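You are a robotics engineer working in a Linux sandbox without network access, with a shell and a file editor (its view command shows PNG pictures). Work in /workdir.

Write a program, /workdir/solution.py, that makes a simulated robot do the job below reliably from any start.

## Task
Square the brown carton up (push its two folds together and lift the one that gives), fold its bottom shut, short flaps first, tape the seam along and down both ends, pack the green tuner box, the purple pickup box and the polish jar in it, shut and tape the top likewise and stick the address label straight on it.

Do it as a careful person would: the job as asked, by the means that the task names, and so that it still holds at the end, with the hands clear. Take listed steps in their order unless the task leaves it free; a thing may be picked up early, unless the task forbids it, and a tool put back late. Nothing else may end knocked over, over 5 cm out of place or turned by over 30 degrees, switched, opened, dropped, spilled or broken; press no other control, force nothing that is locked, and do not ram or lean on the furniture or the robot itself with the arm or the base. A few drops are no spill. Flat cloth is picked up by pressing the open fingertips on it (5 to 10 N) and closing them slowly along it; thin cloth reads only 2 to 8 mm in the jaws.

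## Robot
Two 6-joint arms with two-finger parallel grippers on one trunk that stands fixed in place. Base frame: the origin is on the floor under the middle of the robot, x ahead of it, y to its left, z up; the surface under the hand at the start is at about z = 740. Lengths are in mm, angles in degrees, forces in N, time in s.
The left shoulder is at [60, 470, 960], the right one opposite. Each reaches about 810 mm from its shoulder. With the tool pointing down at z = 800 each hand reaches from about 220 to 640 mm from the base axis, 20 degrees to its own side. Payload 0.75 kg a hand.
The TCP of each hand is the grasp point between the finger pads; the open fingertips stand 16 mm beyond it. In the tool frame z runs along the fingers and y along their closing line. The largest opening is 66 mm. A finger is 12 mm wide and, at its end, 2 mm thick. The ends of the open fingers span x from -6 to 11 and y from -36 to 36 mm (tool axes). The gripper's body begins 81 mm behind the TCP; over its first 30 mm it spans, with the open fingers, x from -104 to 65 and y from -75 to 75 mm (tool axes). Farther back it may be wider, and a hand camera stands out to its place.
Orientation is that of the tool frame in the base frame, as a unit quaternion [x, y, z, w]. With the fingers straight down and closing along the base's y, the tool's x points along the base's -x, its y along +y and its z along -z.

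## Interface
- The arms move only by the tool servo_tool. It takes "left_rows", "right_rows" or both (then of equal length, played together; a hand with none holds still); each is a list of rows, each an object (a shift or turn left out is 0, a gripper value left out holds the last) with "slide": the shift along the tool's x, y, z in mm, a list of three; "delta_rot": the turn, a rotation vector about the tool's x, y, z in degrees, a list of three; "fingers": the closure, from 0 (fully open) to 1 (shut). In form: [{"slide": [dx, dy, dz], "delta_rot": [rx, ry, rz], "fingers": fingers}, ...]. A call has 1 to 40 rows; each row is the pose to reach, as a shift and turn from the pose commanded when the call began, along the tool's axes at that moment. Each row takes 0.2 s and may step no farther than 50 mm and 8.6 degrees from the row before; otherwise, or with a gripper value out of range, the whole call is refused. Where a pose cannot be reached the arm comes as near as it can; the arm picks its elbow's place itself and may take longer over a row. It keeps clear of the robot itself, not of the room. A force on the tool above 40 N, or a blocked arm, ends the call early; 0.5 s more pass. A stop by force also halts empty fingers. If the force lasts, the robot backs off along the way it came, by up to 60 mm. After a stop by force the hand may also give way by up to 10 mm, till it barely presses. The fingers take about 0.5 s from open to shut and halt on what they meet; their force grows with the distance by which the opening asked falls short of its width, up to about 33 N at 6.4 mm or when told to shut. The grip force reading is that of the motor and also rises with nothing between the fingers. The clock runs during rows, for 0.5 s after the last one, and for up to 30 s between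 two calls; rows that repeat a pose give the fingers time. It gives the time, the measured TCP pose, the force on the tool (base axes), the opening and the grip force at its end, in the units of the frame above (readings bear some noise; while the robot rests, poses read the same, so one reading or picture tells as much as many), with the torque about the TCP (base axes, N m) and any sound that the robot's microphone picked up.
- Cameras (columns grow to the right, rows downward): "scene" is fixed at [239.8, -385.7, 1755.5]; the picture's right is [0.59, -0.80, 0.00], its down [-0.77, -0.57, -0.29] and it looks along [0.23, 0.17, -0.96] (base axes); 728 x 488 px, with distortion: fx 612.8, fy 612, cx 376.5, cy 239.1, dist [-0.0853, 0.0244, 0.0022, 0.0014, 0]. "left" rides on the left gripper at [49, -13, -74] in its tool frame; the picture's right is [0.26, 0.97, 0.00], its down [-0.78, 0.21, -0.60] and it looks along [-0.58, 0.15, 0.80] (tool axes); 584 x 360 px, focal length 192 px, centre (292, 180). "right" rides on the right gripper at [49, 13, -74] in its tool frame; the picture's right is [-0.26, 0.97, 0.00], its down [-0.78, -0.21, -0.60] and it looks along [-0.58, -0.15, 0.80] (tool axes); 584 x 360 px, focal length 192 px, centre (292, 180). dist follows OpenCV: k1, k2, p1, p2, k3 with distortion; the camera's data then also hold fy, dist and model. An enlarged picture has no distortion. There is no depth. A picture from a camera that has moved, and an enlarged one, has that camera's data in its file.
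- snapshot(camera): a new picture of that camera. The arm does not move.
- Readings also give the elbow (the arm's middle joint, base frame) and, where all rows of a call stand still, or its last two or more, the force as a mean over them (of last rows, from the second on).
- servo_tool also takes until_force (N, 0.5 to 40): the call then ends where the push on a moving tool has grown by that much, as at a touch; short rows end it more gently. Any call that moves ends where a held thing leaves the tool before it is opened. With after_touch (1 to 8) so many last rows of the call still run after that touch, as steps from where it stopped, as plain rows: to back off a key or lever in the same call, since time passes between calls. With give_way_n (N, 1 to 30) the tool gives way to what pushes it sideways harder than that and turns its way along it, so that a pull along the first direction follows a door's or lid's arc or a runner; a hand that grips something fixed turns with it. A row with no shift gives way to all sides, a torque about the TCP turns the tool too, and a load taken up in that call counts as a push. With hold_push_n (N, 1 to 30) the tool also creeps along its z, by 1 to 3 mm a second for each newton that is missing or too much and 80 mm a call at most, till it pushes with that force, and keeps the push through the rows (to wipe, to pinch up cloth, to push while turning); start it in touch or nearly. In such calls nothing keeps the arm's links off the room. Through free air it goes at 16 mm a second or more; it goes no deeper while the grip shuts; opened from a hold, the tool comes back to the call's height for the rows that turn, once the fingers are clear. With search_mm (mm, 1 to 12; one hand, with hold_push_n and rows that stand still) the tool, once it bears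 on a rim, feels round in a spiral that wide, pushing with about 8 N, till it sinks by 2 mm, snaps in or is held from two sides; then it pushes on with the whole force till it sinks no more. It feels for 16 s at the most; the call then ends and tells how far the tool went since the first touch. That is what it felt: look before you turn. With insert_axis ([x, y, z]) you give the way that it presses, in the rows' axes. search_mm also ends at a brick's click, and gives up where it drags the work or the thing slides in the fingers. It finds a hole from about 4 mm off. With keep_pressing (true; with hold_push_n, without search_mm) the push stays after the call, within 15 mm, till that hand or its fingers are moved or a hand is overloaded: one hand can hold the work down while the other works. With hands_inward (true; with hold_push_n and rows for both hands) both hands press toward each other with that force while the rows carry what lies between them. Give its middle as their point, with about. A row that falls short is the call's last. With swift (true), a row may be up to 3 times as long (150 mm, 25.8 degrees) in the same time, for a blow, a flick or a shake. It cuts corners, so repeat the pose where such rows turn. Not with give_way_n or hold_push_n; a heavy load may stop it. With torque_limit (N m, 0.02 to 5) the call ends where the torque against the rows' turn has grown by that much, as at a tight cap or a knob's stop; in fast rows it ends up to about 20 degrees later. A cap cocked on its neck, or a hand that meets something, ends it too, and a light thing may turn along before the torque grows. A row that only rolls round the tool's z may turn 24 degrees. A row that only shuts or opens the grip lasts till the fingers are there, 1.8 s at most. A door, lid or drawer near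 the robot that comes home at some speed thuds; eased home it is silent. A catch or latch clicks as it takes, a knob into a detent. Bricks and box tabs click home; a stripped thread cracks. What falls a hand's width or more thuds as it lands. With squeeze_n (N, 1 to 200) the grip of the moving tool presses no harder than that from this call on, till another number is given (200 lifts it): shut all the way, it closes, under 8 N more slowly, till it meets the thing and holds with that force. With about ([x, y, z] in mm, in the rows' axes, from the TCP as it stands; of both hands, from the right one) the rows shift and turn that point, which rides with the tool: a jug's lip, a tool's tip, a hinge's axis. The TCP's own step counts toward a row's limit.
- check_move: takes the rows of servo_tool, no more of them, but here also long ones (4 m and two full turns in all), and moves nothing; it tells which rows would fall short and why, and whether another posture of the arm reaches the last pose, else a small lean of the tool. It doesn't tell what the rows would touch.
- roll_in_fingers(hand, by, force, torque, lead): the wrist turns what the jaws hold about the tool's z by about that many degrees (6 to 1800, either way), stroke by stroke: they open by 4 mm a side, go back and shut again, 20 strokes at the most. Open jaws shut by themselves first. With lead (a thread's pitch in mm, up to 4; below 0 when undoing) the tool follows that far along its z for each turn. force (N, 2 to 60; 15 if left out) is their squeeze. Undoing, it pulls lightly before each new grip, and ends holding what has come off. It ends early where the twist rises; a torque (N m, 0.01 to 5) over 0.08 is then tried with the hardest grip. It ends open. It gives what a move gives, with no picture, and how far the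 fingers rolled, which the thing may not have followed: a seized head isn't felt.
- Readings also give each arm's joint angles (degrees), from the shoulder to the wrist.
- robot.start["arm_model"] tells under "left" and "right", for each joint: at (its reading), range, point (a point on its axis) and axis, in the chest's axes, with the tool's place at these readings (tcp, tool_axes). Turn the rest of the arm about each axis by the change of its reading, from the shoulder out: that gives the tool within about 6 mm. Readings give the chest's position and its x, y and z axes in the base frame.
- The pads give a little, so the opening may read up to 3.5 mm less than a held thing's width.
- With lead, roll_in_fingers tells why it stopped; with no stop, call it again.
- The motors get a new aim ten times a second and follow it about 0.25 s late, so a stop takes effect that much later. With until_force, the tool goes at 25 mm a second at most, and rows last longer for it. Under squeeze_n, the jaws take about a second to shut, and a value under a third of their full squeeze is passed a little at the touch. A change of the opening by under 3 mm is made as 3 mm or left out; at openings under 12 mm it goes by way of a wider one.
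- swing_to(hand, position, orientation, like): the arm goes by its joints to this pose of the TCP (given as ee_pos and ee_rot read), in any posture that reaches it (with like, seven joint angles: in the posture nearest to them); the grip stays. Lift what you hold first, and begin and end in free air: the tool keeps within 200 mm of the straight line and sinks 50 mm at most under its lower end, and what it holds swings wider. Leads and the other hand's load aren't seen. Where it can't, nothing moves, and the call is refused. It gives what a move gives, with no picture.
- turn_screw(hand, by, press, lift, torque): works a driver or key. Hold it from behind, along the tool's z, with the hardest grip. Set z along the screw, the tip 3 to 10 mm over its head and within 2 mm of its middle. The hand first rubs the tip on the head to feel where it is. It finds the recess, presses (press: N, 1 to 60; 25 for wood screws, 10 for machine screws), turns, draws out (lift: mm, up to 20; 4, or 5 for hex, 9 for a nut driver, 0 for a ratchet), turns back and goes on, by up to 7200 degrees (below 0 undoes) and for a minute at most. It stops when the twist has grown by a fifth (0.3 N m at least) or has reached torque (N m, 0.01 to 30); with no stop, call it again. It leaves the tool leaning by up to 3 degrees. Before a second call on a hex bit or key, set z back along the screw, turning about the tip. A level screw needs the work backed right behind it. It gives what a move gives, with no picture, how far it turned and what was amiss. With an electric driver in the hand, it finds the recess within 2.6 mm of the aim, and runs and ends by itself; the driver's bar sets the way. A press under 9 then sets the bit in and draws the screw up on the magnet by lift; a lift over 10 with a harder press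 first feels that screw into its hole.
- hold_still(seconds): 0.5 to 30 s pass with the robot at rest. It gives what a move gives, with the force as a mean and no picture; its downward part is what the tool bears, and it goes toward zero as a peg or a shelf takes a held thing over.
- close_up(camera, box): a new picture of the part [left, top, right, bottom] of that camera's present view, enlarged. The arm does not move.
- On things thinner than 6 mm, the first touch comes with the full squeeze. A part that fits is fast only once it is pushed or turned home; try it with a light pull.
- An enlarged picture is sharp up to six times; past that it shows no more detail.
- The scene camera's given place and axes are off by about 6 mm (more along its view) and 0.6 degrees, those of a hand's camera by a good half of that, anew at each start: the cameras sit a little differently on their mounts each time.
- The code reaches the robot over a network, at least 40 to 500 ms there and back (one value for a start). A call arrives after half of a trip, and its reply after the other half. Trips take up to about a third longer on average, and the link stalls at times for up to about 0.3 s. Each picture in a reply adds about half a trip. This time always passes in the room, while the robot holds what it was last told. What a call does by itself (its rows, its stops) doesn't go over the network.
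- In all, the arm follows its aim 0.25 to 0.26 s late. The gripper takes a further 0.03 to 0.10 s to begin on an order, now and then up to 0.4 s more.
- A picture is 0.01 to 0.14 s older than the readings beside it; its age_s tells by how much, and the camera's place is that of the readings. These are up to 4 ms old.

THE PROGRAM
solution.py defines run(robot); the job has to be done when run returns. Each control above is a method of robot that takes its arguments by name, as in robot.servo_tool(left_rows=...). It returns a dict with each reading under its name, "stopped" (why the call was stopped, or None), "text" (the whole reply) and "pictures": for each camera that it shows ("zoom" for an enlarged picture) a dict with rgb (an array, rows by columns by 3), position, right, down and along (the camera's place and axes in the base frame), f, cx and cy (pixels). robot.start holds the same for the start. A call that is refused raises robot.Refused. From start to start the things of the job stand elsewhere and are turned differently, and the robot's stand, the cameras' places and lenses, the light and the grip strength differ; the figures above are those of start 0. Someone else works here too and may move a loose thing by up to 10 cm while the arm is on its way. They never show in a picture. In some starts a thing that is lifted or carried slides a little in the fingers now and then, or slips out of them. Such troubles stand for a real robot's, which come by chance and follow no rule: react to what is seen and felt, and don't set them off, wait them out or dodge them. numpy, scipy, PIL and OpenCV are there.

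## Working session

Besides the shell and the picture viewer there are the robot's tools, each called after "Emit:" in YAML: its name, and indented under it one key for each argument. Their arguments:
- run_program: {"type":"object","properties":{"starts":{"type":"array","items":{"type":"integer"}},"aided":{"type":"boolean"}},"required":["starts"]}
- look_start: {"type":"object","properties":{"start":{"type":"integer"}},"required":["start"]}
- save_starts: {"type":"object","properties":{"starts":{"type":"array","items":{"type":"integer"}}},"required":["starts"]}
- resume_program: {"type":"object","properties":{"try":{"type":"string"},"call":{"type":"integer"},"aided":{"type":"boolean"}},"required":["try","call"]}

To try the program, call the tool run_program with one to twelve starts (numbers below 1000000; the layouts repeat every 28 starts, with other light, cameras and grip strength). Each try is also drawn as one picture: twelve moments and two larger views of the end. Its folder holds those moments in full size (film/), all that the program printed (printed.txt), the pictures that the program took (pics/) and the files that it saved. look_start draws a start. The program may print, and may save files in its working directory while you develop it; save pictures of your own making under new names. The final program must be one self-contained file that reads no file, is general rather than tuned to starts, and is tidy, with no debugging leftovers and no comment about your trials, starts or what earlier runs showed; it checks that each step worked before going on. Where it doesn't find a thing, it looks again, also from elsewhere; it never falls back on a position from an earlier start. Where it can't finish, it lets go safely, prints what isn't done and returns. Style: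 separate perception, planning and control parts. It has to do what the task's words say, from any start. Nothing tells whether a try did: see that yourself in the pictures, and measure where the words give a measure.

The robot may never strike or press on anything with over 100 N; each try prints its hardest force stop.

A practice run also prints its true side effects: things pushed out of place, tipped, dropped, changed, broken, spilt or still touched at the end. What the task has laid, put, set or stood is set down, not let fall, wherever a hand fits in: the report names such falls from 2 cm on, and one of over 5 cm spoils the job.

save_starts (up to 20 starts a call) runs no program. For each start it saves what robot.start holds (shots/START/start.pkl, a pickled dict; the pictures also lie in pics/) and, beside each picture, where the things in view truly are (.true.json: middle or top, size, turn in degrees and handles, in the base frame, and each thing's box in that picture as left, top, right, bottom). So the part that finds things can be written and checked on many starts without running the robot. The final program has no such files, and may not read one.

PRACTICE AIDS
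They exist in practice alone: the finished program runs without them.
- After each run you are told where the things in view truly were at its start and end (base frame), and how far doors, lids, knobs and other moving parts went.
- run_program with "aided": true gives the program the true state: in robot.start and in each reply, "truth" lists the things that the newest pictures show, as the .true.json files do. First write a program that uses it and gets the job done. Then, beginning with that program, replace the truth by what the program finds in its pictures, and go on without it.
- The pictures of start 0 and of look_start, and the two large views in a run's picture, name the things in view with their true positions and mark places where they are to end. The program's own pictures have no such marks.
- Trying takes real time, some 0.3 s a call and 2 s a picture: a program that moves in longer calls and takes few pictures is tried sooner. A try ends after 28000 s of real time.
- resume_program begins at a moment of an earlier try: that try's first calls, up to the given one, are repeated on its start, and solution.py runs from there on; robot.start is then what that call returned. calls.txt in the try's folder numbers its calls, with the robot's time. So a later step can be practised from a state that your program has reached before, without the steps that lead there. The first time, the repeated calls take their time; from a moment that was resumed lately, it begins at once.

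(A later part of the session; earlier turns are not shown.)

```bash
cd /workdir; cat dev/job.py dev/dbg.py mk.py dry.py; cat dev/dry_more.py
```

```text
OVERVIEWS = {'left': [((440, 150), -30, 65, 480), ((430, -230), -75, 48, 600), ((430, -230), -50, 45, 520, -50),
                      ((430, -230), -100, 42, 570, 40), ((430, -230), -75, 45, 520, 150), ((430, -120), -50, 65, 480, -110)],
             'right': [((430, -230), 20, 60, 520), ((430, -230), 75, 45, 520), ((430, -230), -15, 48, 480, -20),
                       ((430, -230), 40, 75, 470, -60), ((430, -230), 50, 52, 470, 140), ((440, -560), -10, 65, 480)]}
REGIONS = {'flat carton': ((430, -140), (200, 220)), 'tape gun': ((480, -570), (220, 260)), 'label feeder': ((570, 110), (220, 230))}
STORE = ((-95, 0), (0, 0), (90, 0))


class Job:
    """The steps of the job, and what is known between them."""

    def __init__(self, robot):
        self.rig = Rig(robot)
        self.sight = Sight(self.rig)
        self.things = things_of_the_job()
        self.fixed = [Block(pose((600, 0, 780)), (900, 2400, 100)), Block(pose((760, -150, 880)), (400, 700, 280))]
        self.held = dict.fromkeys(HANDS)

    def blocks(self, *without):
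        return self.fixed + [b for name, t in self.things.items() if t.values is not None and name not in without for b in t.blocks]

    def travel(self, hand, T, fingers=None, then=(), without=()):
        """Takes a hand round the obstacles to a pose from which it can go on through the poses in then."""
        rig, other = self.rig, HANDS[hand == 'left']
        path = [T] + route(T, then, 60, 15)
        flip = int(min(ease(hand, path, 1), 12) > min(ease(hand, path, 0), 12) + 2)
        qs = postures(hand, T)
        if not qs or margin(qs[flip]) < 0:
            raise Trouble('the %s hand cannot reach' % hand)
        blocks = self.blocks(*without) + arm_blocks(other, rig.arm[other].q)
        rig.drive({hand: way_round(hand, rig.arm[hand].want, qs[flip], blocks, held=self.held[hand])},
                  None if fingers is None else {hand: fingers}, push={hand: np.zeros(3)})
        if not rig.arm[hand].in_step and not rig.reply['stopped']:
            rig.swing(hand, qs[flip])

    def holds(self, hand, width):
        return -6 < self.rig.arm[hand].width - width < 4

    def rest(self, hand):
        self.travel(hand, pose((290, 430 * SIDE[hand], 1010), level(0, 90)))

    def look_at(self, hand, point, distance=330.0, turn=0.0):
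        """A picture of a point, from as steeply above as the arm can."""
        blocks = self.blocks()
        options = [(looking(hand, point, bearing(hand, point) + turn + t, down, d), abs(down - 62) / 60 + abs(t) / 90 + (d - distance) / 400)
                   for t in (0, -20, 20) for down in (75, 62, 50, 40) for d in distance + vec(0, 70, 150, 250)]
        T, _ = best(options, lambda o: o[1] + strain(hand, o[:1]) + shortfall(clearance(o[:1], blocks), 40, 30), 'look')
        self.travel(hand, T)
        return self.sight.view(hand)

    def look_for(self, hand, thing, middle, reach):
        """Looks for a thing from several sides."""
        views = []
        for turn, distance in ((0, 380), (35, 420), (-35, 420), (0, 520)):
            views += [self.look_at(hand, (*middle, thing.z), distance, turn)]
            if locate(views[-1:], thing, middle, reach) or locate(views + [self.sight.view('scene')], thing, middle, reach):
                return
        raise Trouble('the %s is not to be seen' % thing.name)

    def survey(self):
        """Finds the things, and with them how far the arms' readings are off."""
        views, carton = [], self.things['flat carton']
        for i in range(len(OVERVIEWS['left'])):
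            for hand in HANDS:
                point, *way = OVERVIEWS[hand][i]
                self.travel(hand, looking(hand, (*point, TABLE), *way), fingers=float(i not in (0, 5)))
            views += [self.sight.view(camera) for camera in HANDS + ('scene',) * (i in (0, 5))]
        open_views = views[:2] + views[-3:-1]
        carton.values, _ = search(views, carton, *REGIONS[carton.name])
        if self.sight.calibrate([carton], views, open_views, (40, 30, 24, 16, 10, 6, 4)) < 0.6:
            raise Trouble('the flat carton is not to be seen')
        regions = {name: REGIONS.get(name, ((410, 130), (220, 260))) for name in self.things if name != carton.name}
        found = [self.things[name] for name, region in regions.items() if locate(views, self.things[name], *region)]
        self.sight.calibrate([carton] + found, views, open_views, (6, 4, 3, 3))
        for name, region in regions.items():
            if self.things[name].values is None:
                self.look_for('right' if name == 'tape gun' else 'left', self.things[name], *region)
        self.fixed = [standing_block(carton.frame @ pose((390, -30, 0)), (300, 640, 275))]

    def pick(self, hand, thing, options):
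        """Takes up a thing that is to be packed, by one of the grasps offered; gives the grasp."""
        rig = self.rig
        for _ in range(6):
            blocks = self.blocks(thing.name)
            before = thing.frame
            grasp, _ = best(options(), lambda g: pick_cost(hand, before @ g[0], blocks) + g[1], 'reach the ' + thing.name)
            self.travel(hand, above(before @ grasp), 0, [before @ grasp])
            if not locate([self.sight.view(hand)], thing, thing.values[:2], 25):
                self.look_for(hand, thing, thing.values[:2], 150)
                continue
            if len(thing.turns) > 1:
                thing.values[2] = heading(before[:, 0]) + wrapped(thing.values[2] - heading(before[:, 0]), 180)
            if gap(before, thing.frame)[0] > 20 or gap(before, thing.frame)[1] > 15:
                continue
            T = thing.frame @ grasp
            rig.move(hand, above(T, 45), mm=20)
            rig.move(hand, T, mm=12)
            if not rig.reply['stopped'] and rig.arm[hand].lag[2] > -8:
                rig.grip(hand, 1)
                self.held[hand] = apply(inv(grasp), item_points(thing.name))
                rig.move(hand, *way_up(hand, T, self.held[hand], blocks), mm=15)
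                if self.holds(hand, ITEMS[thing.name][1]):
                    return grasp
                rig.move(hand, T, mm=15)
                rig.grip(hand, 0)
                self.held[hand] = None
            rig.move(hand, above(T))
        raise Trouble('the %s could not be taken up' % thing.name)

    def put(self, hand, thing, T):
        """Sets the held thing down from above and lets go."""
        rig = self.rig
        rig.trim(hand)
        rig.move(hand, shifted(T, 12 * Z), mm=20)
        rig.move(hand, shifted(T, -2 * Z), mm=5)
        rig.grip(hand, 0)
        rig.arm[hand].bias[:] = 0
        self.held[hand] = None

    def clear_table(self):
        """Sets the things that are to be packed on the robot's platform, where both hands reach them."""
        rig, waiting = self.rig, list(ITEMS)
        for spot in STORE:
            room = {name: min(pick_cost('left', self.things[name].frame @ g, self.blocks(name)) + cost for g, cost in grasps_of(name))
                    for name in waiting}
            thing = self.things[min(room, key=room.get)]
            grasp = self.pick('left', thing, lambda: grasps_of(thing.name))
            upright = pose(grasp[:3, 3], jaws_level(grasp[:3, :3]))
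            turns = [t - heading(grasp[:3, 1]) for t in (0, 180)]
            turn = best(turns, lambda t: strain('left', [shifted(place(*spot, t, SHELF) @ upright, z * Z) for z in (60, 0)]), 'reach the platform')
            T = place(*spot, turn, SHELF) @ upright
            self.travel('left', shifted(T, 60 * Z), then=[T], without=[thing.name])
            self.put('left', thing, T)
            rig.move('left', shifted(T, 60 * Z))
            thing.values, thing.z = vec(*spot, turn), SHELF
            waiting.remove(thing.name)
import pickle, time, sys, builtins, base64, traceback
np.set_printoptions(precision=1, suppress=True, linewidth=200)
_log=open('log.txt','w')
def print(*a,**k):
    builtins.print(*a,**k,file=_log); _log.flush()
def I(v): return ','.join('%d'%round(x) for x in v)
RESUME=None; STAGES=[]; TRUTH={}; JOB=None; VERBOSE=False
_states=open('states.pkl','wb')
class Proxy:
    def __init__(s,robot): s._r=robot; s.start=robot.start; s.n=0
    def __getattr__(s,k):
        f=getattr(s._r,k)
        def g(*a,**kw):
            r=f(*a,**kw); s.n+=1
            t=r.get('truth',[]); t=t if isinstance(t,list) else t.get('things',[])
            for x in t: TRUTH[x['name'].replace('brown carton ','').replace(' flap','')]=dict(x,n=s.n)
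            if r.get('stopped'): print('   !%d %s'%(s.n,r['stopped'][:110]))
            for l in r['text'].split('\n'):
                if l.startswith('heard'): print('   ',s.n,l[:60])
            return r
        return g
def truth(tag='',fresh=True,cam='scene'):
    n0=JOB.rig.robot.n-6
    if fresh: JOB.rig.robot.snapshot(camera=cam)
    T={k:t for k,t in TRUTH.items() if t['n']>n0}; g=lambda n: '%d'%T[n]['now'] if n in T else '-'; o=[]
    if 'brown carton' in T: t=T['brown carton']; o.append('C %s y%s t%s'%(I(t['centre']),t.get('yaw'),t.get('tilt')))
    o.append('wall '+(g('right wall') if 'right wall' in T else g('left wall')))
    for e in ('bottom','top'):
        v=[g('%s %s'%(k,e)) for k in ('left','right','front','back')]
        if any(x not in '-0' for x in v): o.append(e[0].upper()+'lrfb '+','.join(v))
    print('     ~',tag,'; '.join(o))
def show(tag='',*hands):
    rig=JOB.rig; r=rig.reply; s='[%s] #%d t=%.0f'%(tag,rig.robot.n,r['t'])
    for h in hands or HANDS:
        A=rig.arm[h]
        s+=' | %s %s lag %s F %s w %.0f'%(h[0].upper(),I(apply(A.at,(0,0,16))),I(A.lag),I(A.force),A.width)+(' q '+I(A.q) if margin(A.q)<15 or A.q[2]<45 else '')
    print(s)
def zoom(P,half,cam='scene'):
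    v=JOB.sight.view(cam); u=v.project(np.asarray(P,float)); T=v.pose(); h=max(30,half*v.f[0]/max(30,(P-T[:3,3])@T[:3,2])); H,W=v.rgb.shape[:2]; h=min(h,H/2); w=h*W/H
    x,y=np.clip(u[0],w,W-w),np.clip(u[1],h,H-h); JOB.rig.robot.close_up(camera=cam,box=[int(x-w),int(y-h),int(x+w),int(y+h)])
TRUE={'tape gun':'red tape gun','flat carton':'brown carton'}
def err(t):
    x=TRUTH.get(TRUE.get(t.name,t.name))
    if x is None or t.values is None: return '?'
    p=np.array(x['centre'][:2],float); y=x['yaw']+(90 if t.name in('flat carton','label feeder') else 0)
    if t.name=='tape gun': p=p+(rz(y)@vec(36,8,0))[:2]
    return I([*(t.values[:2]-p),0 if 'jar' in t.name else wrapped(t.values[2]-y,180)])
_locate=locate
def locate(views,thing,middle,reach):
    ok=_locate(views,thing,middle,reach)
    if not ok or VERBOSE: print('   locate #%d'%JOB.rig.robot.n,thing.name,ok,err(thing))
    return ok
def dump(name):
    j=JOB; d={k:v for k,v in j.__dict__.items() if k not in('rig','sight','things')}
    import io
    st=dict(name=name,n=j.rig.robot.n,arms={h:a.__dict__ for h,a in j.rig.arm.items()},optics=j.sight.optics.__dict__,things={k:(t.values,t.z) for k,t in j.things.items()},job=freeze(d),truth=TRUTH)
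    pickle.dump(st,_states); _states.flush()
def freeze(x):
    if isinstance(x,dict): return {k:freeze(v) for k,v in x.items()}
    if isinstance(x,list): return [freeze(v) for v in x]
    if type(x).__name__ in('Block','Carton'): return ('obj',type(x).__name__,x.__dict__)
    return x
def thaw(x):
    if isinstance(x,dict): return {k:thaw(v) for k,v in x.items()}
    if isinstance(x,list): return [thaw(v) for v in x]
    if isinstance(x,tuple) and len(x)==3 and isinstance(x[0],str) and x[0]=='obj':
        o=object.__new__(globals()[x[1]]); o.__dict__.update(x[2]); return o
    return x
def restore(robot,st):
    global JOB
    JOB=j=Job(Proxy(robot))
    if st:
        for h in HANDS: j.rig.arm[h].__dict__.update(st['arms'][h])
        j.sight.optics.__dict__.update(st['optics']); j.__dict__.update(thaw(st['job'])); TRUTH.update(st['truth']); j.rig.robot.n=st['n']
        for k,(v,z) in st['things'].items(): j.things[k].values,j.things[k].z=v,z
    return j
def run(robot):
    j=restore(robot,pickle.loads(base64.b64decode(RESUME)) if RESUME else None)
    for name in STAGES:
        t=time.process_time()
        try: (globals()[name](j) if name.startswith('x_') else getattr(j,name)())
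        except Exception as e:
            print('FAILED',name,'#%d'%j.rig.robot.n,repr(e),' < '.join('%s:%d'%(f.name,f.lineno) for f in traceback.extract_tb(e.__traceback__)[::-1][:5])); truth('end'); show('end')
            builtins.print('FAILED',name,repr(e))
            if type(robot).__name__=='Mock': raise
            return
        if name=='survey': print('  err',' '.join('%s %s'%(k[:5],err(t)) for k,t in j.things.items()),'|',j.rig.arm['left'].offset,j.rig.arm['right'].offset)
        truth('%s done #%d t=%.0f cpu %.0f:'%(name,j.rig.robot.n+1,j.rig.reply['t'],time.process_time()-t)); dump(name)
_moves=open('moves.pkl','wb'); _drive=Rig.drive
def _d(self,joints,*a,**k):
    r=_drive(self,joints,*a,**k)
    for h in joints:
        A=self.arm[h]
        if not r['stopped']: pickle.dump(dict(h=h,want=A.want,drag=A.drag,q=A.q,read=A.read,cmd=A.order(A.want,A.drag,A.push),push=A.push,F=A.force,w=A.width,n=self.robot.n,step=joints[h][-1]-joints[h][-2] if len(joints[h])>1 else 0*A.want),_moves); _moves.flush()
    return r
Rig.drive=_d
#!/usr/bin/env python3
"""mk.py stage,stage,... [extra files] [@try_start:stage] [-v] -> solution.py"""
import sys,glob,pickle,base64
files='base shape eye find geo plan job dbg'.split(); res=None; tail=''
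for a in sys.argv[2:]:
    if a.startswith('@'): res=a[1:].split(':')
    elif a=='-v': tail+='VERBOSE=True\n'
    else: files.append(a)
src='\n\n'.join(open('/workdir/dev/'+a+'.py').read() for a in files)+'\nSTAGES=%r\n'%sys.argv[1].split(',')+tail
if res:
    t,s=res[0].split('_'); d='/workdir/runs/%03d_start%s'%(int(t),s); best=None
    with open(d+'/states.pkl','rb') as f:
        try:
            while True:
                st=pickle.load(f)
                if st['name']==res[1]: best=st
        except EOFError: pass
    print('resume',d,'state n',best['n'],'first call',open(d+'/calls.txt').readline().strip())
    src+='RESUME=%r\n'%base64.b64encode(pickle.dumps(best))
open('/workdir/solution.py','w').write(src)
compile(src,'solution.py','exec')
#!/usr/bin/env python3
"""dry.py [layouts]: kinematic run with an obliging world"""
import os,sys,json,glob,time; os.chdir('/workdir/tmp')
g={'__name__':'sol'}; exec(open('/workdir/solution.py').read(),g)
np,pickle,base64=g['np'],g['pickle'],g['base64']
LAY=pickle.load(open('/workdir/tmp/layouts.pkl','rb'))
D=pickle.load(open('/workdir/shots/4/start.pkl','rb'))
class Mock:
    def __init__(s):
        s.t=0; s.pics=D['pictures']
        if g['RESUME']:
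            st=pickle.loads(base64.b64decode(g['RESUME'])); s.sent={h:st['arms'][h]['sent'] for h in g['HANDS']}; s.q={h:st['arms'][h]['read'] for h in g['HANDS']}
        else:
            s.q={h:np.delete(np.array(D[h+'_joint angles']),2) for h in g['HANDS']}; s.sent={h:g['forward'](h,s.q[h]) for h in g['HANDS']}
        s.start=s.reply()
    def reply(s):
        r={'t':s.t,'stopped':None,'text':'','pictures':dict(s.pics,zoom=s.pics['scene'])}
        for h in g['HANDS']: r.update({h+'_joint angles':np.insert(s.q[h],2,0),h+'_force':[0,0,0],h+'_torque':[0,0,0],h+'_grip_width':22.0,h+'_ee_pos':g['forward'](h,s.q[h])[:3,3]})
        return r
    def servo_tool(s,**k):
        s.t+=0.2*max(len(k.get(h+'_rows',[])) for h in g['HANDS'])+0.8; return s.reply()
    def snapshot(s,**k): return {k:v for k,v in s.reply().items() if k in('pictures','text','stopped')}
    close_up=snapshot
    def swing_to(s,**k): return s.reply()
    def hold_still(s,**k): return s.reply()
_drive=g['Rig'].drive
def drive(self,*a,**k):
    r=_drive(self,*a,**k)
    for h,A in self.arm.items(): A.read=A.want-A.offset; self.robot._r.q[h]=A.read
    return r
g['Rig'].drive=drive
_swing=g['Rig'].swing
def swing(self,h,q):
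    self.robot._r.q[h]=q-self.arm[h].offset; r=_swing(self,h,q); self.arm[h].read=q-self.arm[h].offset; return r
g['Rig'].swing=swing
class Blind:
    def __getattr__(s,k): return lambda *a,**kw: None
def locate(views,thing,*a):
    if thing.values is None: thing.values=np.array(LAY[L][thing.name],float)
    return True
g.update(locate=locate,search=lambda v,t,*a:(np.array(LAY[L][t.name],float),1),zoom=lambda *a,**k:None)
g['Sight'].view=lambda s,*a,**k:Blind(); g['Sight'].calibrate=lambda *a:1; g['Job'].holds=lambda *a:True
if os.path.exists('/workdir/dev/dry_more.py'): exec(open('/workdir/dev/dry_more.py').read())
bad=0
for L in (range(28) if sys.argv[1:]==['all'] else [int(a) for a in sys.argv[1:]] or [4]):
    m=Mock(); t=time.time(); g['_log'].seek(0); g['_log'].truncate()
    try: g['run'](m); print('dry ok',L,'t=%.0f cpu %.0f'%(m.t,time.time()-t),*[l.strip() for l in open('log.txt') if l.startswith('plan')])
    except Exception as e:
        import traceback; bad=1
        print(L,[l for l in open('log.txt') if l.startswith('FAILED')][-1:] if type(e).__name__=='Trouble' else ''.join(traceback.format_exc().splitlines(True)[-8:])[-600:],*[l.strip() for l in open('log.txt') if l.startswith('plan')])
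sys.exit(bad)cat: dev/dry_more.py: No such file or directory
```

```bash
cd /workdir; cat dev/sq.py dev/gun0.py dev/e5.py dev/e6.py dev/e7.py dev/e8.py; cat dev/t6.py lg.sh sim.sh dev/mont.py
```

```text
def item(r,name):
    t=[t for t in things(r) if t['name'].startswith(name)][0]
    return pose(t['centre'],rz(t['yaw']))
def down(hand,p,yaw,near):
    """tool-down pose with the tool's x along +-yaw, whichever suits"""
    c=[]
    for k in (0,180):
        T=pose(p,rz(yaw+k)@aim(-Z,Y)); q=postures(hand,T)
        if q and margin(q[0])>0: c.append((abs(q[0][5]-near),k,T))
    return min(c)[2]
def carry(rig,hand,P,to,turn=0):
    yaw=np.degrees(np.arctan2(P[1,0],P[0,0]))
    T=down(hand,(*P[:2,3],766),yaw,20); G=pose((*to,767),rz(turn)@T[:3,:3])
    rig.move(hand,shifted(T,(0,0,110)),fingers=0); rig.move(hand,T,mm=15); rig.grip(hand,1); show(rig,'gripped')
    rig.move(hand,shifted(T,(0,0,70)),shifted(G,(0,0,70))); rig.move(hand,G,mm=12); rig.grip(hand,0); rig.move(hand,shifted(G,(0,0,110)))
def notch(F,th,pre=0,dz=0,t=25,x=-25):
    """right hand: the lower fingertip in the right fold at shear angle th"""
    s,c=np.sin(np.radians(th)),np.cos(np.radians(th)); R=aim(tilt(Y,t),Y)
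    return F@pose(vec(x,-120-170*c+pre,2+170*s+dz)-R@vec(0,-33,16),R)
def stand_pose(F,W,phi,g,back=0,turn=0):
    k=min(1,phi/60); k=k*k*(3-2*k); M=blend(F,W,k); a=np.radians(max(phi,60))
    roll=k*(88.5*np.sin(a)-136.5*np.cos(a)-88.5); a=np.radians(phi)
    return M@pose((roll,0,136.5*np.sin(a)+88.5*np.cos(a)+2*np.sin(2*a)+min(2,phi/3)),ry(phi))@pose((-108-back,g[0]*121.75,g[1]),level(0,g[2]+turn))
def stand_path(F,W,g):
    return [stand_pose(F,W,0,g,50)]+[stand_pose(F,W,p,g) for p in range(0,91,10)]+[stand_pose(F,W,90,g,25,-15),stand_pose(F,W,90,g,52,-30)]
def best_stand(F,W):
    return max((ease('right',stand_path(F,W,g)),g) for g in [(k,z,t) for k in (1,-1) for z in (-40,-20,0,25,50) for t in (5,12,20,28,35)])
def short_pose(U,k,a,r,t=25,side=-22):
    s,c=np.sin(np.radians(a)),np.cos(np.radians(a)); R=aim(tilt(-Y,t),X)@rot(X,0)
    R=rot(Y,k*np.interp(a,(0,60),(8,0)))@R
    P=vec(k*(121.75-r*s),side,r*c)+vec(k*c,0,s)*(1.75+2.5*s)
    return U@pose(P-R@vec(0,k*33,16),R)
def spiral(a): return np.interp(a,(-15,0,45,70,135),(76,76,52,48,48))
def long_pose(U,hand,a,r=65,st=10):
    k=SIDE[hand]; s,c=np.sin(np.radians(a)),np.cos(np.radians(a))
    R=aim(tilt(-k*X,45 if k>0 else 30),k*Y); R=R if R[2,0]<0 and k>0 or R[2,0]>0 and k<0 else R@rz(180)
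    n=vec(0,k*c,s); P=vec(st,k*(86.75-r*s),4+r*c)+n*(1.75+2*c+4*s)
    return U@tip_pose(P,R)

FIX4=[Block(pose((576,125,777)),(120,118,75)),Block(pose((516,125,815)),(46,76,4)),Block(pose((760,-200,870)),(200,420,260)),Block(pose((470,-535,769)),(330,130,58))]
def flap_truth(r,name):
    """hinge frame: x along the hinge, y inward, z up; and the angle"""
    T={t['name'].replace('brown carton ','').replace(' flap',''):t for t in things(r)}
    C=carton_truth(r); side,end=name.split()
    t=T.get(name) or T.get(side+' top') or T.get(side+' bottom')
    p=np.array(t['pivot'],float); e=unit(np.array(t['axis'])*(1,1,0)); n=np.cross(Z,e)
    if n@(C[:3,3]-p)<0: e,n=-e,-n
    p[2]=C[2,3]+(47 if side in('left','right') else 51)
    return pose(p,np.column_stack([e,n,Z])),T[name]['now'] if name in T else None
def pinch_pose(H,a,r=78,side=0,flip=0):
    return H@pose(R=rot(X,-a))@pose((side,0,r),aim(-Z,Y)@rz(180*flip))
def pinch_plan(hand,H,top=50,side=12):
    return max((ease(hand,[pinch_pose(H,a,78,0,f) for a in np.linspace(0,top,6)]),f,side*(1-2*f)*-1) for f in (0,1))
def on_flap(H,a,r,side=0,off=0):
    return apply(H@pose(R=rot(X,-a)),(side,-1.75-off,r))
def fold_pose(H,a,b,w,g,r=62):
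    side,f,t=g; R=H[:3,:3]@rot(X,-b)@rot(Y,t)@aim(-Z,Y)@rz(180*f)
    return pose(on_flap(H,a,r,side)-R@vec(0,(f-0.5)*w,16),R)
def fold_paths(H,g,top,end):
    A=[fold_pose(H,a,a,3.5,g) for a in np.linspace(0,top,9)]
    B=[fold_pose(H,top+da,top-db,w,g,r) for da,db,w,r in((2,0,10,62),(5,2,17,61),(9,5,24,60),(13,9,30,59))]
    B+=[fold_pose(H,a,np.interp(a,(top+13,85),(top-9,0)),30,g,58) for a in np.linspace(top+13,end,9)[1:]]
    return A,B
def fold_plan(hand,H,end,blocks,sides,tops=(48,42,36,30),a0=0,ts=(-30,-15,0,15,30)):
    best=[]
    for top in tops:
        c=[]
        for g in [(s,f,t) for s in sides for f in (0,1) for t in ts]:
            A,B=fold_paths(H,g,top,end); P=[fold_pose(H,a0,a0,3.5,g,107)]+[fold_pose(H,a,a,3.5,g) for a in np.linspace(a0,top,5)]+B[1::2]
            c.append((min(ease(hand,P),15)+min(clearance(P[2:],blocks,30)*2,10)-0.05*abs(g[2]),ease(hand,P),clearance(P[2:],blocks,30),g,top))
        b=max(c); best.append(b)
        if b[1]>4 and b[2]>-2: return b
    return max(best)
def standing(H,length): return Block(H@pose((0,0,43)),(length,3.5,86))
def fold(rig,hand,name,others,end,sides=(-20,-10,0,10,20)):
    r=snap(rig); H,a0=flap_truth(r,name); U=seam_truth(r)
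    blocks=[standing(flap_truth(r,n)[0],240) for n in others]
    _,e,c,g,top=fold_plan(hand,H,end,blocks,sides); print(name,e,c,g,top); A,B=fold_paths(H,g,top,end)
    travel(rig,hand,shifted(A[0],(0,0,45)),FIX4+[carton_block(U)],0.3); rig.move(hand,A[0],mm=12); rig.grip(hand,1)
    rig.play({hand:A[1:]}); show(rig,'top',hand); truth(rig.robot.snapshot(camera='scene'))
    rig.play({hand:B},{hand:[1,0.77,0.66,0.545]}); show(rig,'end',hand); truth(rig.robot.snapshot(camera='scene'))
    rig.play({hand:[fold_pose(H,a,0,30,g,58) for a in np.linspace(end,min(end-30,80),4)[1:]]+line(fold_pose(H,min(end-30,80),0,30,g,58),fold_pose(H,90,0,30,g,58)@pose((0,0,-110)))})
def left_pose(U,x,y,z,t=45):
    return U@tip_pose((x,y,z),aim(tilt(-X,t),-Y))
def straddle(H,side,f,b,w,d=25,z=-9):
    R=H[:3,:3]@rot(X,-b)@aim(-Z,Y)@rz(180*f)
    return pose(apply(H,(side,d,z))-R@vec(0,(0.5-f)*w,16),R)
def fork(H,k,b,r=-10,w=14,t=50,x=78,d=7):
    """hand at the end k (along H x), inner tip at (d, r) turned by b"""
    z=rot(X,-b)@vec(-k*np.sin(np.radians(t)),0,-np.cos(np.radians(t))); n=rot(X,-b)@Y
    R=aim(z,n); R=R if R[2,0]<0 else R@rz(180)
    tip=vec(k*x,d,-10)+(r+10)*(rot(X,-b)@Z)+vec(0,0,5*np.sin(np.radians(t)))
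    return H@tip_pose(tip-n*w/2,R)
def right_pose(U,x,y,z,t=35):
    return U@tip_pose((x,y,z),aim(tilt(X,t),-Y))
def low(H,k,b,r=-8,t=45,x=80):
    z=vec(-k*np.sin(np.radians(t)),0,-np.cos(np.radians(t))); R=aim(z,Y); R=R if R[2,0]<0 else R@rz(180)
    return H@pose(R=rot(X,-b))@tip_pose((k*x,0,r+4),R)
def fold_on(rig,hand,H,g,a0,top,end,hold=0):
    A,B=fold_paths(H,g,top,end)
    rig.play({hand:[fold_pose(H,a,a,3.5,g) for a in np.linspace(a0,top,int((top-a0)/6)+2)[1:]]},loose=True); show(rig,'top',hand); truth(rig.robot.snapshot(camera='scene'))
    rig.play({hand:B},{hand:[1,0.77,0.66,0.545]},loose=True); show(rig,'end',hand); truth(rig.robot.snapshot(camera='scene'))
    if hold: rig.take(rig.robot.hold_still(seconds=hold))
    rig.move(hand,shifted(fold_pose(H,90,0,30,g,58),(0,0,110)))
ROLLER=vec(105.7,-62.3,0)
def GTd(d,u=-80): return pose((u,-22.5,-3),ry(-d)@np.diag([1.0,-1,-1]))
def gun_truth(r):
    t=[t for t in things(r) if t['name']=='red tape gun'][0]; R=rz(t['yaw']); return pose(np.array(t['centre'])+R@vec(36,8,0),R)
def gun_at(U,x,z,phi,y=0):
    u=-(np.cos(np.radians(phi))*Z+np.sin(np.radians(phi))*X); R=np.column_stack([u,np.cross(Y,u),Y])
    return U@pose(vec(x,y,z)-R@ROLLER,R)
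def track(s,off=0):
    """roller centre (x,z) and normal angle at arc position s (0 = middle of the top)"""
    k=np.sign(s); a=abs(s); e=123.5; r=12; q=r*np.pi/2
    th=np.clip((a-e)/q,0,1)*np.pi/2; p=vec(min(a,e)+(r+off)*np.sin(th),5.75+(r+off)*np.cos(th)-max(0,a-e-q))
    return k*p[0],p[1],k*np.degrees(th)
GUNPTS=np.vstack([lattice((-54,0,54),(-54,0,54),(-29,29)),lattice((94,118),(-74,-38),(-29,29)),lattice((-193,-130),(-33,-11),(-18,18))])
def roll(rig,U,G,ss,phis,force,off=0):
    P=[];F=[]
    for s,phi,f in np.broadcast(ss,phis,force):
        x,z,th=track(s,off); P.append(gun_at(U,x,z,phi)@G); F.append(-f*U[:3,:3]@vec(np.sin(np.radians(th)),0,np.cos(np.radians(th))))
    return rig.play({'right':P},push={'right':np.array(F)},loose=True)
def roller_at(rig,U,G,tag):
    g=inv(U)@rig.at('right')@inv(G); print('[%s] t=%.0f roller %s phi %.0f lag %s F %s w %.0f %s'%(tag,rig.reply['t'],I(apply(g,ROLLER)),np.degrees(np.arctan2(-g[0,0],-g[2,0])),I(rig.arm['right'].lag@U[:3,:3]),I(rig.arm['right'].force@U[:3,:3]),rig.arm['right'].width,rig.reply['stopped'] or ''), *[l for l in rig.reply['text'].split('\n') if 'sound' in l or 'heard' in l])
def run(robot):
    rig=start(robot,{h:np.zeros(6) for h in HANDS}); g=np.random.default_rng(2); data=[]
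    park={'left':tip_pose((330,330,1000),level(0,90)),'right':tip_pose((330,-480,1000),level(0,90))}
    for h in HANDS: rig.swing(h,postures(h,park[h])[0])
    def rec(h,qprev,kind):
        A=rig.arm[h]
        qc=follow(h,[A.sent],A.read)[0]
        data.append(dict(h=h,qc=qc,q=A.read.copy(),qprev=qprev,F=A.force,M=rig.reply[h+'_torque'],kind=kind,want=A.want,drag=A.drag))
    for h in HANDS:
        n=0
        while n<14:
            P=vec(g.uniform(300,480),g.uniform(-220,150) if h=='left' else g.uniform(-480,0),g.uniform(860,1000))
            T=tip_pose(P,level(np.degrees(np.arctan2(P[1]-470*SIDE[h],P[0]-60))+g.uniform(-70,70),g.uniform(15,90),g.uniform(-90,90)))
            q=postures(h,T)
            if not q or margin(q[0])<10 or q[0][4]<15 or abs(q[0][3])>130: continue
            if min(apply(T,p)[2] for p in ((-104,0,-110),(0,0,-200),(65,0,-75),(0,75,-80),(0,-75,-80)))<850: continue
            q=q[0]; A=rig.arm[h]; q0=A.read.copy()
            path=joint_line(h,A.want,q,4.0)
            if min(t[2,3] for t in path)<850: continue
            n+=1
            rig.play({h:path}); rec(h,q0,'far')
            for k in range(3):
                q2=q+g.choice([-1,1],6)*g.uniform(1,2.5,6) if k%2==0 else 2*q-q2
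                q0=A.read.copy()
                rig.play({h:joint_line(h,A.want,q2,1.0)}); rec(h,q0,'slow')
        rig.move(h,shifted(rig.goal(h),(0,0,40)))
        rig.swing(h,postures(h,park[h])[0])
    # pressing on the table
    h='right'
    for az,down,P in ((0,90,(380,-450)),(70,50,(380,-450)),(0,50,(380,-450))):
        T=tip_pose((*P,800),level(az,down)); rig.swing(h,postures(h,shifted(T,(0,0,80)))[0]); rig.move(h,T,fingers=1)
        for z in (750,742,738,734,730,726,730,734,738,742,760):
            q0=rig.arm[h].read.copy(); rig.move(h,tip_pose((*P,z),level(az,down)),mm=4); rec(h,q0,'press')
        rig.move(h,shifted(T,(0,0,80)))
    pickle.dump(data,open('cal.pkl','wb'))
FIX4=[Block(pose((576,125,777)),(120,118,75)),Block(pose((516,125,815)),(46,76,4)),Block(pose((760,-200,870)),(200,420,260)),Block(pose((470,-535,769)),(330,130,58))]
def run(robot):
    rig=start(robot); r=snap(rig); U=seam_truth(r); H,_=flap_truth(r,'back bottom'); k=np.sign(H[:3,0]@U[:3,0])
    H2,a=flap_truth(r,'back bottom'); a=a if a>20 else 40
    _,e,c,g,top=fold_plan('right',H2,96,[standing(flap_truth(r,'front bottom')[0],240)],(-k*65,-k*85),(58,54,50),a,(-45,-30,0,30,45)); print(e,c,g,top)
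    rig.move('right',right_pose(U,-87,28,20),right_pose(U,-100,28,110)); snap(rig)
    travel(rig,'right',fold_pose(H2,a,a,3.5,g,110),FIX4+[carton_block(U,75)],0.4); rig.move('right',fold_pose(H2,a,a,3.5,g),mm=12); rig.grip('right',1); show(rig,'over')
    rig.grip('left',0.7,loose=True); rig.move('left',rig.goal('left')@pose((0,0,-110)),mm=15,push=0*Z,loose=True); show(rig,'out'); snap(rig)
    A,B=fold_paths(H2,g,top,92)
    rig.play({'right':[fold_pose(H2,x,x,3.5,g) for x in np.linspace(a,top,3)[1:]]+B},{'right':[1,1,1,0.77,0.66,0.545]},loose=True)
    rig.move('right',fold_pose(H2,92,0,0,g,52),fingers=1,push=-12*Z,loose=True); show(rig,'flat','right'); r=snap(rig); U=seam_truth(r)
    H,_=flap_truth(r,'front bottom'); k=np.sign(H[:3,0]@U[:3,0]); T=low(H,k,0,62,x=85); f=int(T[:3,1]@H[:3,1]<0); g=(k*85,f,max((-45,45),key=lambda t:fold_pose(H,0,0,3,(0,f,t))[:3,2]@T[:3,2]))
    A,B=fold_paths(H,g,48,92)
    travel(rig,'left',shifted(A[0],(0,0,45)),FIX4+[carton_block(U)],0.3); rig.move('left',A[0],mm=12); rig.grip('left',1)
    rig.play({'left':A[1:]},loose=True); show(rig,'top','left'); snap(rig)
    rig.play({'left':B},{'left':[1,0.77,0.66,0.545]},loose=True); show(rig,'end','left'); r=snap(rig); U=seam_truth(r)
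    rig.move('left',left_pose(U,85,0,10),fingers=0,push=-8*Z,loose=True); rig.move('left',left_pose(U,85,0,9),push=-14*Z)
    rig.move('right',shifted(rig.goal('right'),(0,0,90)),push=0*Z); show(rig,'hold','left'); snap(rig)
def go(rig,U,G,pts,n=6):
    """pts: (x,z,phi,fx,fz); from the last one on"""
    P=[];F=[]; a=np.array(MEMO['g'],float)
    for b in pts:
        b=np.array(b,float); k=max(1,int(max(np.linalg.norm((b-a)[:2])/n,abs(b-a)[2]/4,np.abs(b-a)[3:].max()/3)+.99))
        for t in np.linspace(a,b,k+1)[1:]: P.append(gun_at(U,t[0],t[1],t[2])@G); F.append(U[:3,:3]@vec(t[3],0,t[4]))
        a=b
    MEMO['g']=a
    return rig.play({'right':P},push={'right':np.array(F)},loose=True)
def run(robot):
    rig=start(robot); U=MEMO['U']; G=GTd(29.5); MEMO['g']=(-40,18,-12,3,-10)
    Zm=lambda t:(roller_at(rig,U,G,t),look(rig,'left',apply(U,(135,0,-15)),80))
    S=lambda x:U@tip_pose((x,0,-55),aim(tilt(-X,65),-Y))
    rig.move('left',left_pose(U,30,0,50),push=0*Z); rig.move('left',left_pose(U,170,0,40),S(150),S(127))
    go(rig,U,G,[(110,18,-12,3,-10)],10); roller_at(rig,U,G,'top'); zoom_at(rig,apply(U,(0,0,-15)),130)
    go(rig,U,G,[(123,18,-5,3,-8),(131,16,10,1,-6)],4); roller_at(rig,U,G,'corner'); zoom_at(rig,apply(U,(0,0,-15)),130)
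    rig.move('left',S(200),tip_pose((480,120,900),aim(tilt(way(-110,0),95),-X)))
    Zm('free')
    go(rig,U,G,[(135,10,35,-1,-4),(136,0,58,-1,-3)],4); Zm('round')
    go(rig,U,G,[(136,-25,58,-1,-3)],4); Zm('down')
    go(rig,U,G,[(136,-55,58,-1,-3)],4); Zm('down')
    for x,z,phi in ((138,-58,48),(146,-62,38),(156,-66,28),(175,-70,28)):
        go(rig,U,G,[(x,z,phi,0,-3)],4); Zm('cut')
def run(robot):
    rig=start(robot,{h:np.zeros(6) for h in HANDS}); optics=Optics(); views=[]; tr={}
    def shot(c):
        r=robot.snapshot(camera=c); v=View(c,r['pictures'][c],rig.arm[c].read.copy() if c in HANDS else None,optics); v.hide(robot_solids(rig,c))
        views.append((c,r['pictures'][c],v.read,v.hidden)); tr.update({t['name']:t for t in things(r)})
    room=[Block(pose((600,0,780)),(900,2400,100)),Block(pose((850,-150,900)),(400,700,300))]
    P=(430,-230,740)
    L=[looking('left',(440,150,740),-30,65,480),looking('left',P,-75,48,600),looking('left',P,-50,45,520,-50),looking('left',P,-100,42,570,40),looking('left',P,-75,45,520,150),looking('left',(430,-120,740),-50,65,480,-110)]
    R=[looking('right',P,20,60,520),looking('right',P,75,45,520),looking('right',P,-15,48,480,-20),looking('right',P,40,75,470,-60),looking('right',P,50,52,470,140),looking('right',(440,-560,740),-10,65,480)]
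    for l,r in zip(L,R):
        for h,T in (('left',l),('right',r)):
            print(h,I(T[:3,3]),ease(h,[T]),[I(q) for q in postures(h,T)[:1]])
    for l,r in zip(L,R):
        travel(rig,'left',l,room,1); travel(rig,'right',r,room,1); shot('left'); shot('right')
        if l is L[0] or l is L[-1]: shot('scene')
    pickle.dump((views,tr),open('views.pkl','wb'))
import sys,pickle,glob
for f in 'base shape'.split(): exec(open('/workdir/dev/%s.py'%f).read())
np.set_printoptions(precision=2,suppress=True,linewidth=200)
def loadall(f):
    o=[]
    with open(f,'rb') as h:
        try:
            while True: o.append(pickle.load(h))
        except EOFError: return o
for d in sorted(glob.glob('/workdir/runs/%s_*'%sys.argv[1])):
    M=loadall(d+'/moves.pkl')
    for h in HANDS:
        m=[x for x in M if x['h']==h and not x['push'].any() and (x['w']>60 or x['w']<3)]
        W=np.array([torques(h,x['want'],WEIGHTS) for x in m]); E=np.array([x['cmd']-x['read'] for x in m]); D=np.array([x['drag'] for x in m]); R=np.array([x['want']-x['q'] for x in m])
        print(d[-12:],h,len(m),'rms now',np.sqrt((R**2).mean(0)))
        for j in range(6):
            A=np.c_[np.ones(len(m)),W[:,j],D[:,j]]; c=np.linalg.solve(A.T@A+np.diag([.01,.01,.01]),A.T@E[:,j]); print('    q%d'%(j+1),c,'res %.2f'%(E[:,j]-A@c).std(),end='')
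        print()
        if h=='left' and len(sys.argv)>2:
            for x,e,w,r in zip(m,E,W,R): print(x['n'],x['want'].round(),'w',w[1:3],'drag',x['drag'][1:3],'step',x['step'][1:3],'cmd-read',e[1:3],'lag',r[1:3])
#!/bin/bash
# lg.sh [run number] [width]: logs of the last run
n=${1:-$(ls /workdir/runs | tail -1 | cut -c1-3)}
for d in /workdir/runs/${n}_*; do echo "== $(basename $d)"; cut -c1-${2:-200} $d/log.txt; grep -v -E '^$|^FAILED' $d/printed.txt | tail -3 | cut -c1-200; done
#!/bin/bash
cd /workdir/tmp; python3 -c "
exec(open('/workdir/solution.py').read())
from builtins import print
np.set_printoptions(precision=0,suppress=True)
LAY=pickle.load(open('layouts.pkl','rb'))
$1"
import sys,glob,cv2,numpy as np,os
# usage: mont.py rundir [cols] [width] [filter...]
d=sys.argv[1]; d=d if os.path.isdir(d) else sorted(glob.glob('/workdir/runs/%03d_*'%int(d)))[0] if d!='last' else sorted(glob.glob('/workdir/runs/*'))[-1]
cols=int(sys.argv[2]); w=int(sys.argv[3]); sel=sys.argv[4:]
fs=[f for f in sorted(glob.glob(d+'/pics/*.png')) if not os.path.basename(f).startswith('000')]
if sel:
    out=[]
    for s in sel:
        if ':' in s: out+=fs[slice(*[int(a) if a else None for a in s.split(':')])]
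        else: out+=[f for f in fs if s in os.path.basename(f)]
    fs=out
h=int(w*0.66); ims=[]
for f in fs:
    im=cv2.imread(f); k=min(w/im.shape[1],h/im.shape[0]); im=cv2.resize(im,None,fx=k,fy=k,interpolation=cv2.INTER_AREA)
    im=(255*(im/255.)**0.75).astype(np.uint8)
    c=np.zeros((h,w,3),np.uint8); c[:im.shape[0],:im.shape[1]]=im[:h,:w]
    cv2.putText(c,os.path.basename(f)[:-4],(5,18),0,0.55,(0,255,255),1); ims.append(c)
while len(ims)%cols: ims.append(np.zeros_like(ims[0]))
cv2.imwrite('/workdir/tmp/m.jpg',np.vstack([np.hstack(ims[i:i+cols]) for i in range(0,len(ims),cols)]),[1,88]); print(d,len(fs))
```

View /workdir/start0/pics/000_scene.png

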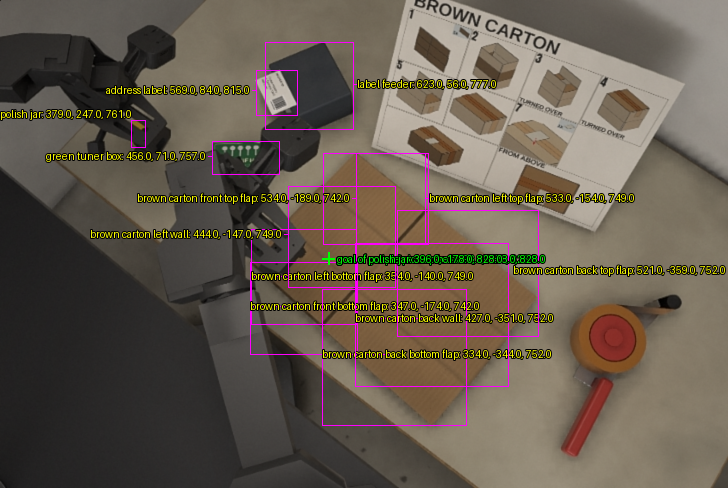

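```bash
cd /workdir; cat dev/e1.py dev/e2.py dev/e3.py dev/e4.py; ls runs | tr '\n' ' '; ls runs/052_start110; ls runs/030*
```

```text
def run(robot):
    rig=Rig(robot)
    cam=robot.start['pictures']['scene']['position']
    P=vec(450,-480,900); a=unit(P-cam); side=unit(np.cross(a,Z)); down=np.cross(a,side)
    for closing,name in ((-side,'y across'),(np.cross(down,-side)*-1,'x across')):
        R=aim(down,closing)
        print(name,R,posture('right',pose(P,R)))
        rig.move('right',pose(P,R),fingers=0); show(rig)
        zoom_at(rig,P-down*80,130)
        rig.grip('right',1)
        zoom_at(rig,P-down*80,130)
    D=aim(-Z,Y)
    rig.move('right',pose((420,-540,900),D),fingers=0); show(rig)
    snap(rig,'right')
    rig.move('right',pose((520,-540,850),D),fingers=0); show(rig)
    snap(rig,'right'); snap(rig,'right',(200,20,400,150))
    rig.move('right',pose((450,-250,950),D),fingers=0); show(rig)
    zoom_at(rig,(464,-541,769),100); zoom_at(rig,(590,-520,769),40)
def run(robot):
    rig=start(robot); show(rig,'resume')
    BOX=(200,150,560,390)
    T=rig.cmd['right']
    rig.move('right',shifted(T,(0,-25,25)),shifted(T,(0,-60,45)),shifted(T,(0,-90,90)),mm=5); show(rig,'up')
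    snap(rig,'scene',BOX)
def run(robot):
    rig=start(robot)
    K=GTd(29)
    def at(x,y,z,lean=10): return gun_up((x,y,z),0,lean)@K
    for x,y,z in ((555,-300,748),(445,-130,748),(340,-300,748),(445,-455,738)):
        if posture('right',at(x,y,z)) is None or margin(postures('right',at(x,y,z))[0])<3: print('skip',x,y); continue
        rig.move('right',at(x,y,815),mm=15,deg=3); show(rig,'above')
        rig.move('right',at(x,y,z),mm=5); show(rig,'down')
        rig.move('right',at(x,y+70,z),mm=5); show(rig,'drag')
        zoom_at(rig,(x,y+30,790),80)
        rig.move('right',at(x,y+70,815),mm=8); show(rig,'lift')
def run(robot):
    rig=start(robot)
    r=snap(rig); U=upright(carton_truth(r))
    def H(a,r=62,off=8):
        s,c=np.sin(np.radians(a)),np.cos(np.radians(a))
        return U@tip_pose((-121.75+r*s-off*c,0,r*c+2*s),aim(-Z,Y))
    rig.move('right',tip_pose((425,-345,1050),level(0,100)))
    T=H(-25); rig.move('right',shifted(T,(0,0,75)),T,fingers=0.5); show(rig,'beside')
    a0=-25
    for a in (0,20,45,90,135):
        rig.play({'right':[H(x) for x in np.arange(a0+5,a+1,5)]}); a0=a; show(rig,'a %d'%a); carton_truth(snap(rig))
    rig.move('right',shifted(H(135),(0,20,160)),mm=12); show(rig,'off'); carton_truth(snap(rig))
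003_start0 004_start4 005_start4 006_start4 007_start4 008_start4 009_start4 010_start4 011_start4 012_start4 013_start4 014_start4 015_start4 016_start4 017_start11 017_start2 017_start4 018_start4 019_start4 020_start4 021_start4 022_start4 023_start4 024_start4 025_start4 026_start4 027_start4 028_start4 029_start4 030_start4 031_start4 032_start4 033_start4 034_start4 035_start4 036_start4 037_start4 038_start4 039_start4 040_start4 041_start4 042_start4 043_start4 044_start4 045_start4 046_start4 047_start4 048_start4 049_start18 049_start26 049_start4 049_start9 050_start18 050_start26 050_start4 050_start9 051_start102 051_start110 051_start138 052_start110 052_start122 calls.txt
film
film.png
log.txt
moves.pkl
pics
printed.txt
solution.py
states.pkl
calls.txt
film
film.png
log.txt
pics
printed.txt
solution.py
states.pkl
```

```bash
cd /workdir; for i in $(seq 20 48); do d=$(ls -d runs/0${i}_*); echo "$d: $(grep -c . $d/log.txt 2>/dev/null) $(tail -n +1 $d/solution.py | awk '/^def run/{f=1} f' | grep -o -E 'notch|stand_pose|fold\(|fold_on|gun_at|low\(' | sort | uniq | tr '\n' ' ')"; done
```

```text
runs/020_start4: 48 
runs/021_start4: 46 
runs/022_start4: 4 
runs/023_start4: 42 
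runs/024_start4: 24 
runs/025_start4: 22 
runs/026_start4: 28 
runs/027_start4: 26 
runs/028_start4: 23 notch 
runs/029_start4: 22 notch 
runs/030_start4: 29 notch stand_pose 
runs/031_start4: 28 notch stand_pose 
runs/032_start4: 2 
runs/033_start4: 21 
runs/034_start4: 42 stand_pose 
runs/035_start4: 56 
runs/036_start4: 26 fold( 
runs/037_start4: 13 
runs/038_start4: 21 fold( 
runs/039_start4: 20 fold( 
runs/040_start4: 19 low( 
runs/041_start4: 14 low( 
runs/042_start4: 19 gun_at 
runs/043_start4: 13 gun_at 
runs/044_start4: 14 gun_at 
runs/045_start4: 27 gun_at 
runs/046_start4: 15 gun_at 
runs/047_start4: 16 gun_at 
runs/048_start4: 20 
```

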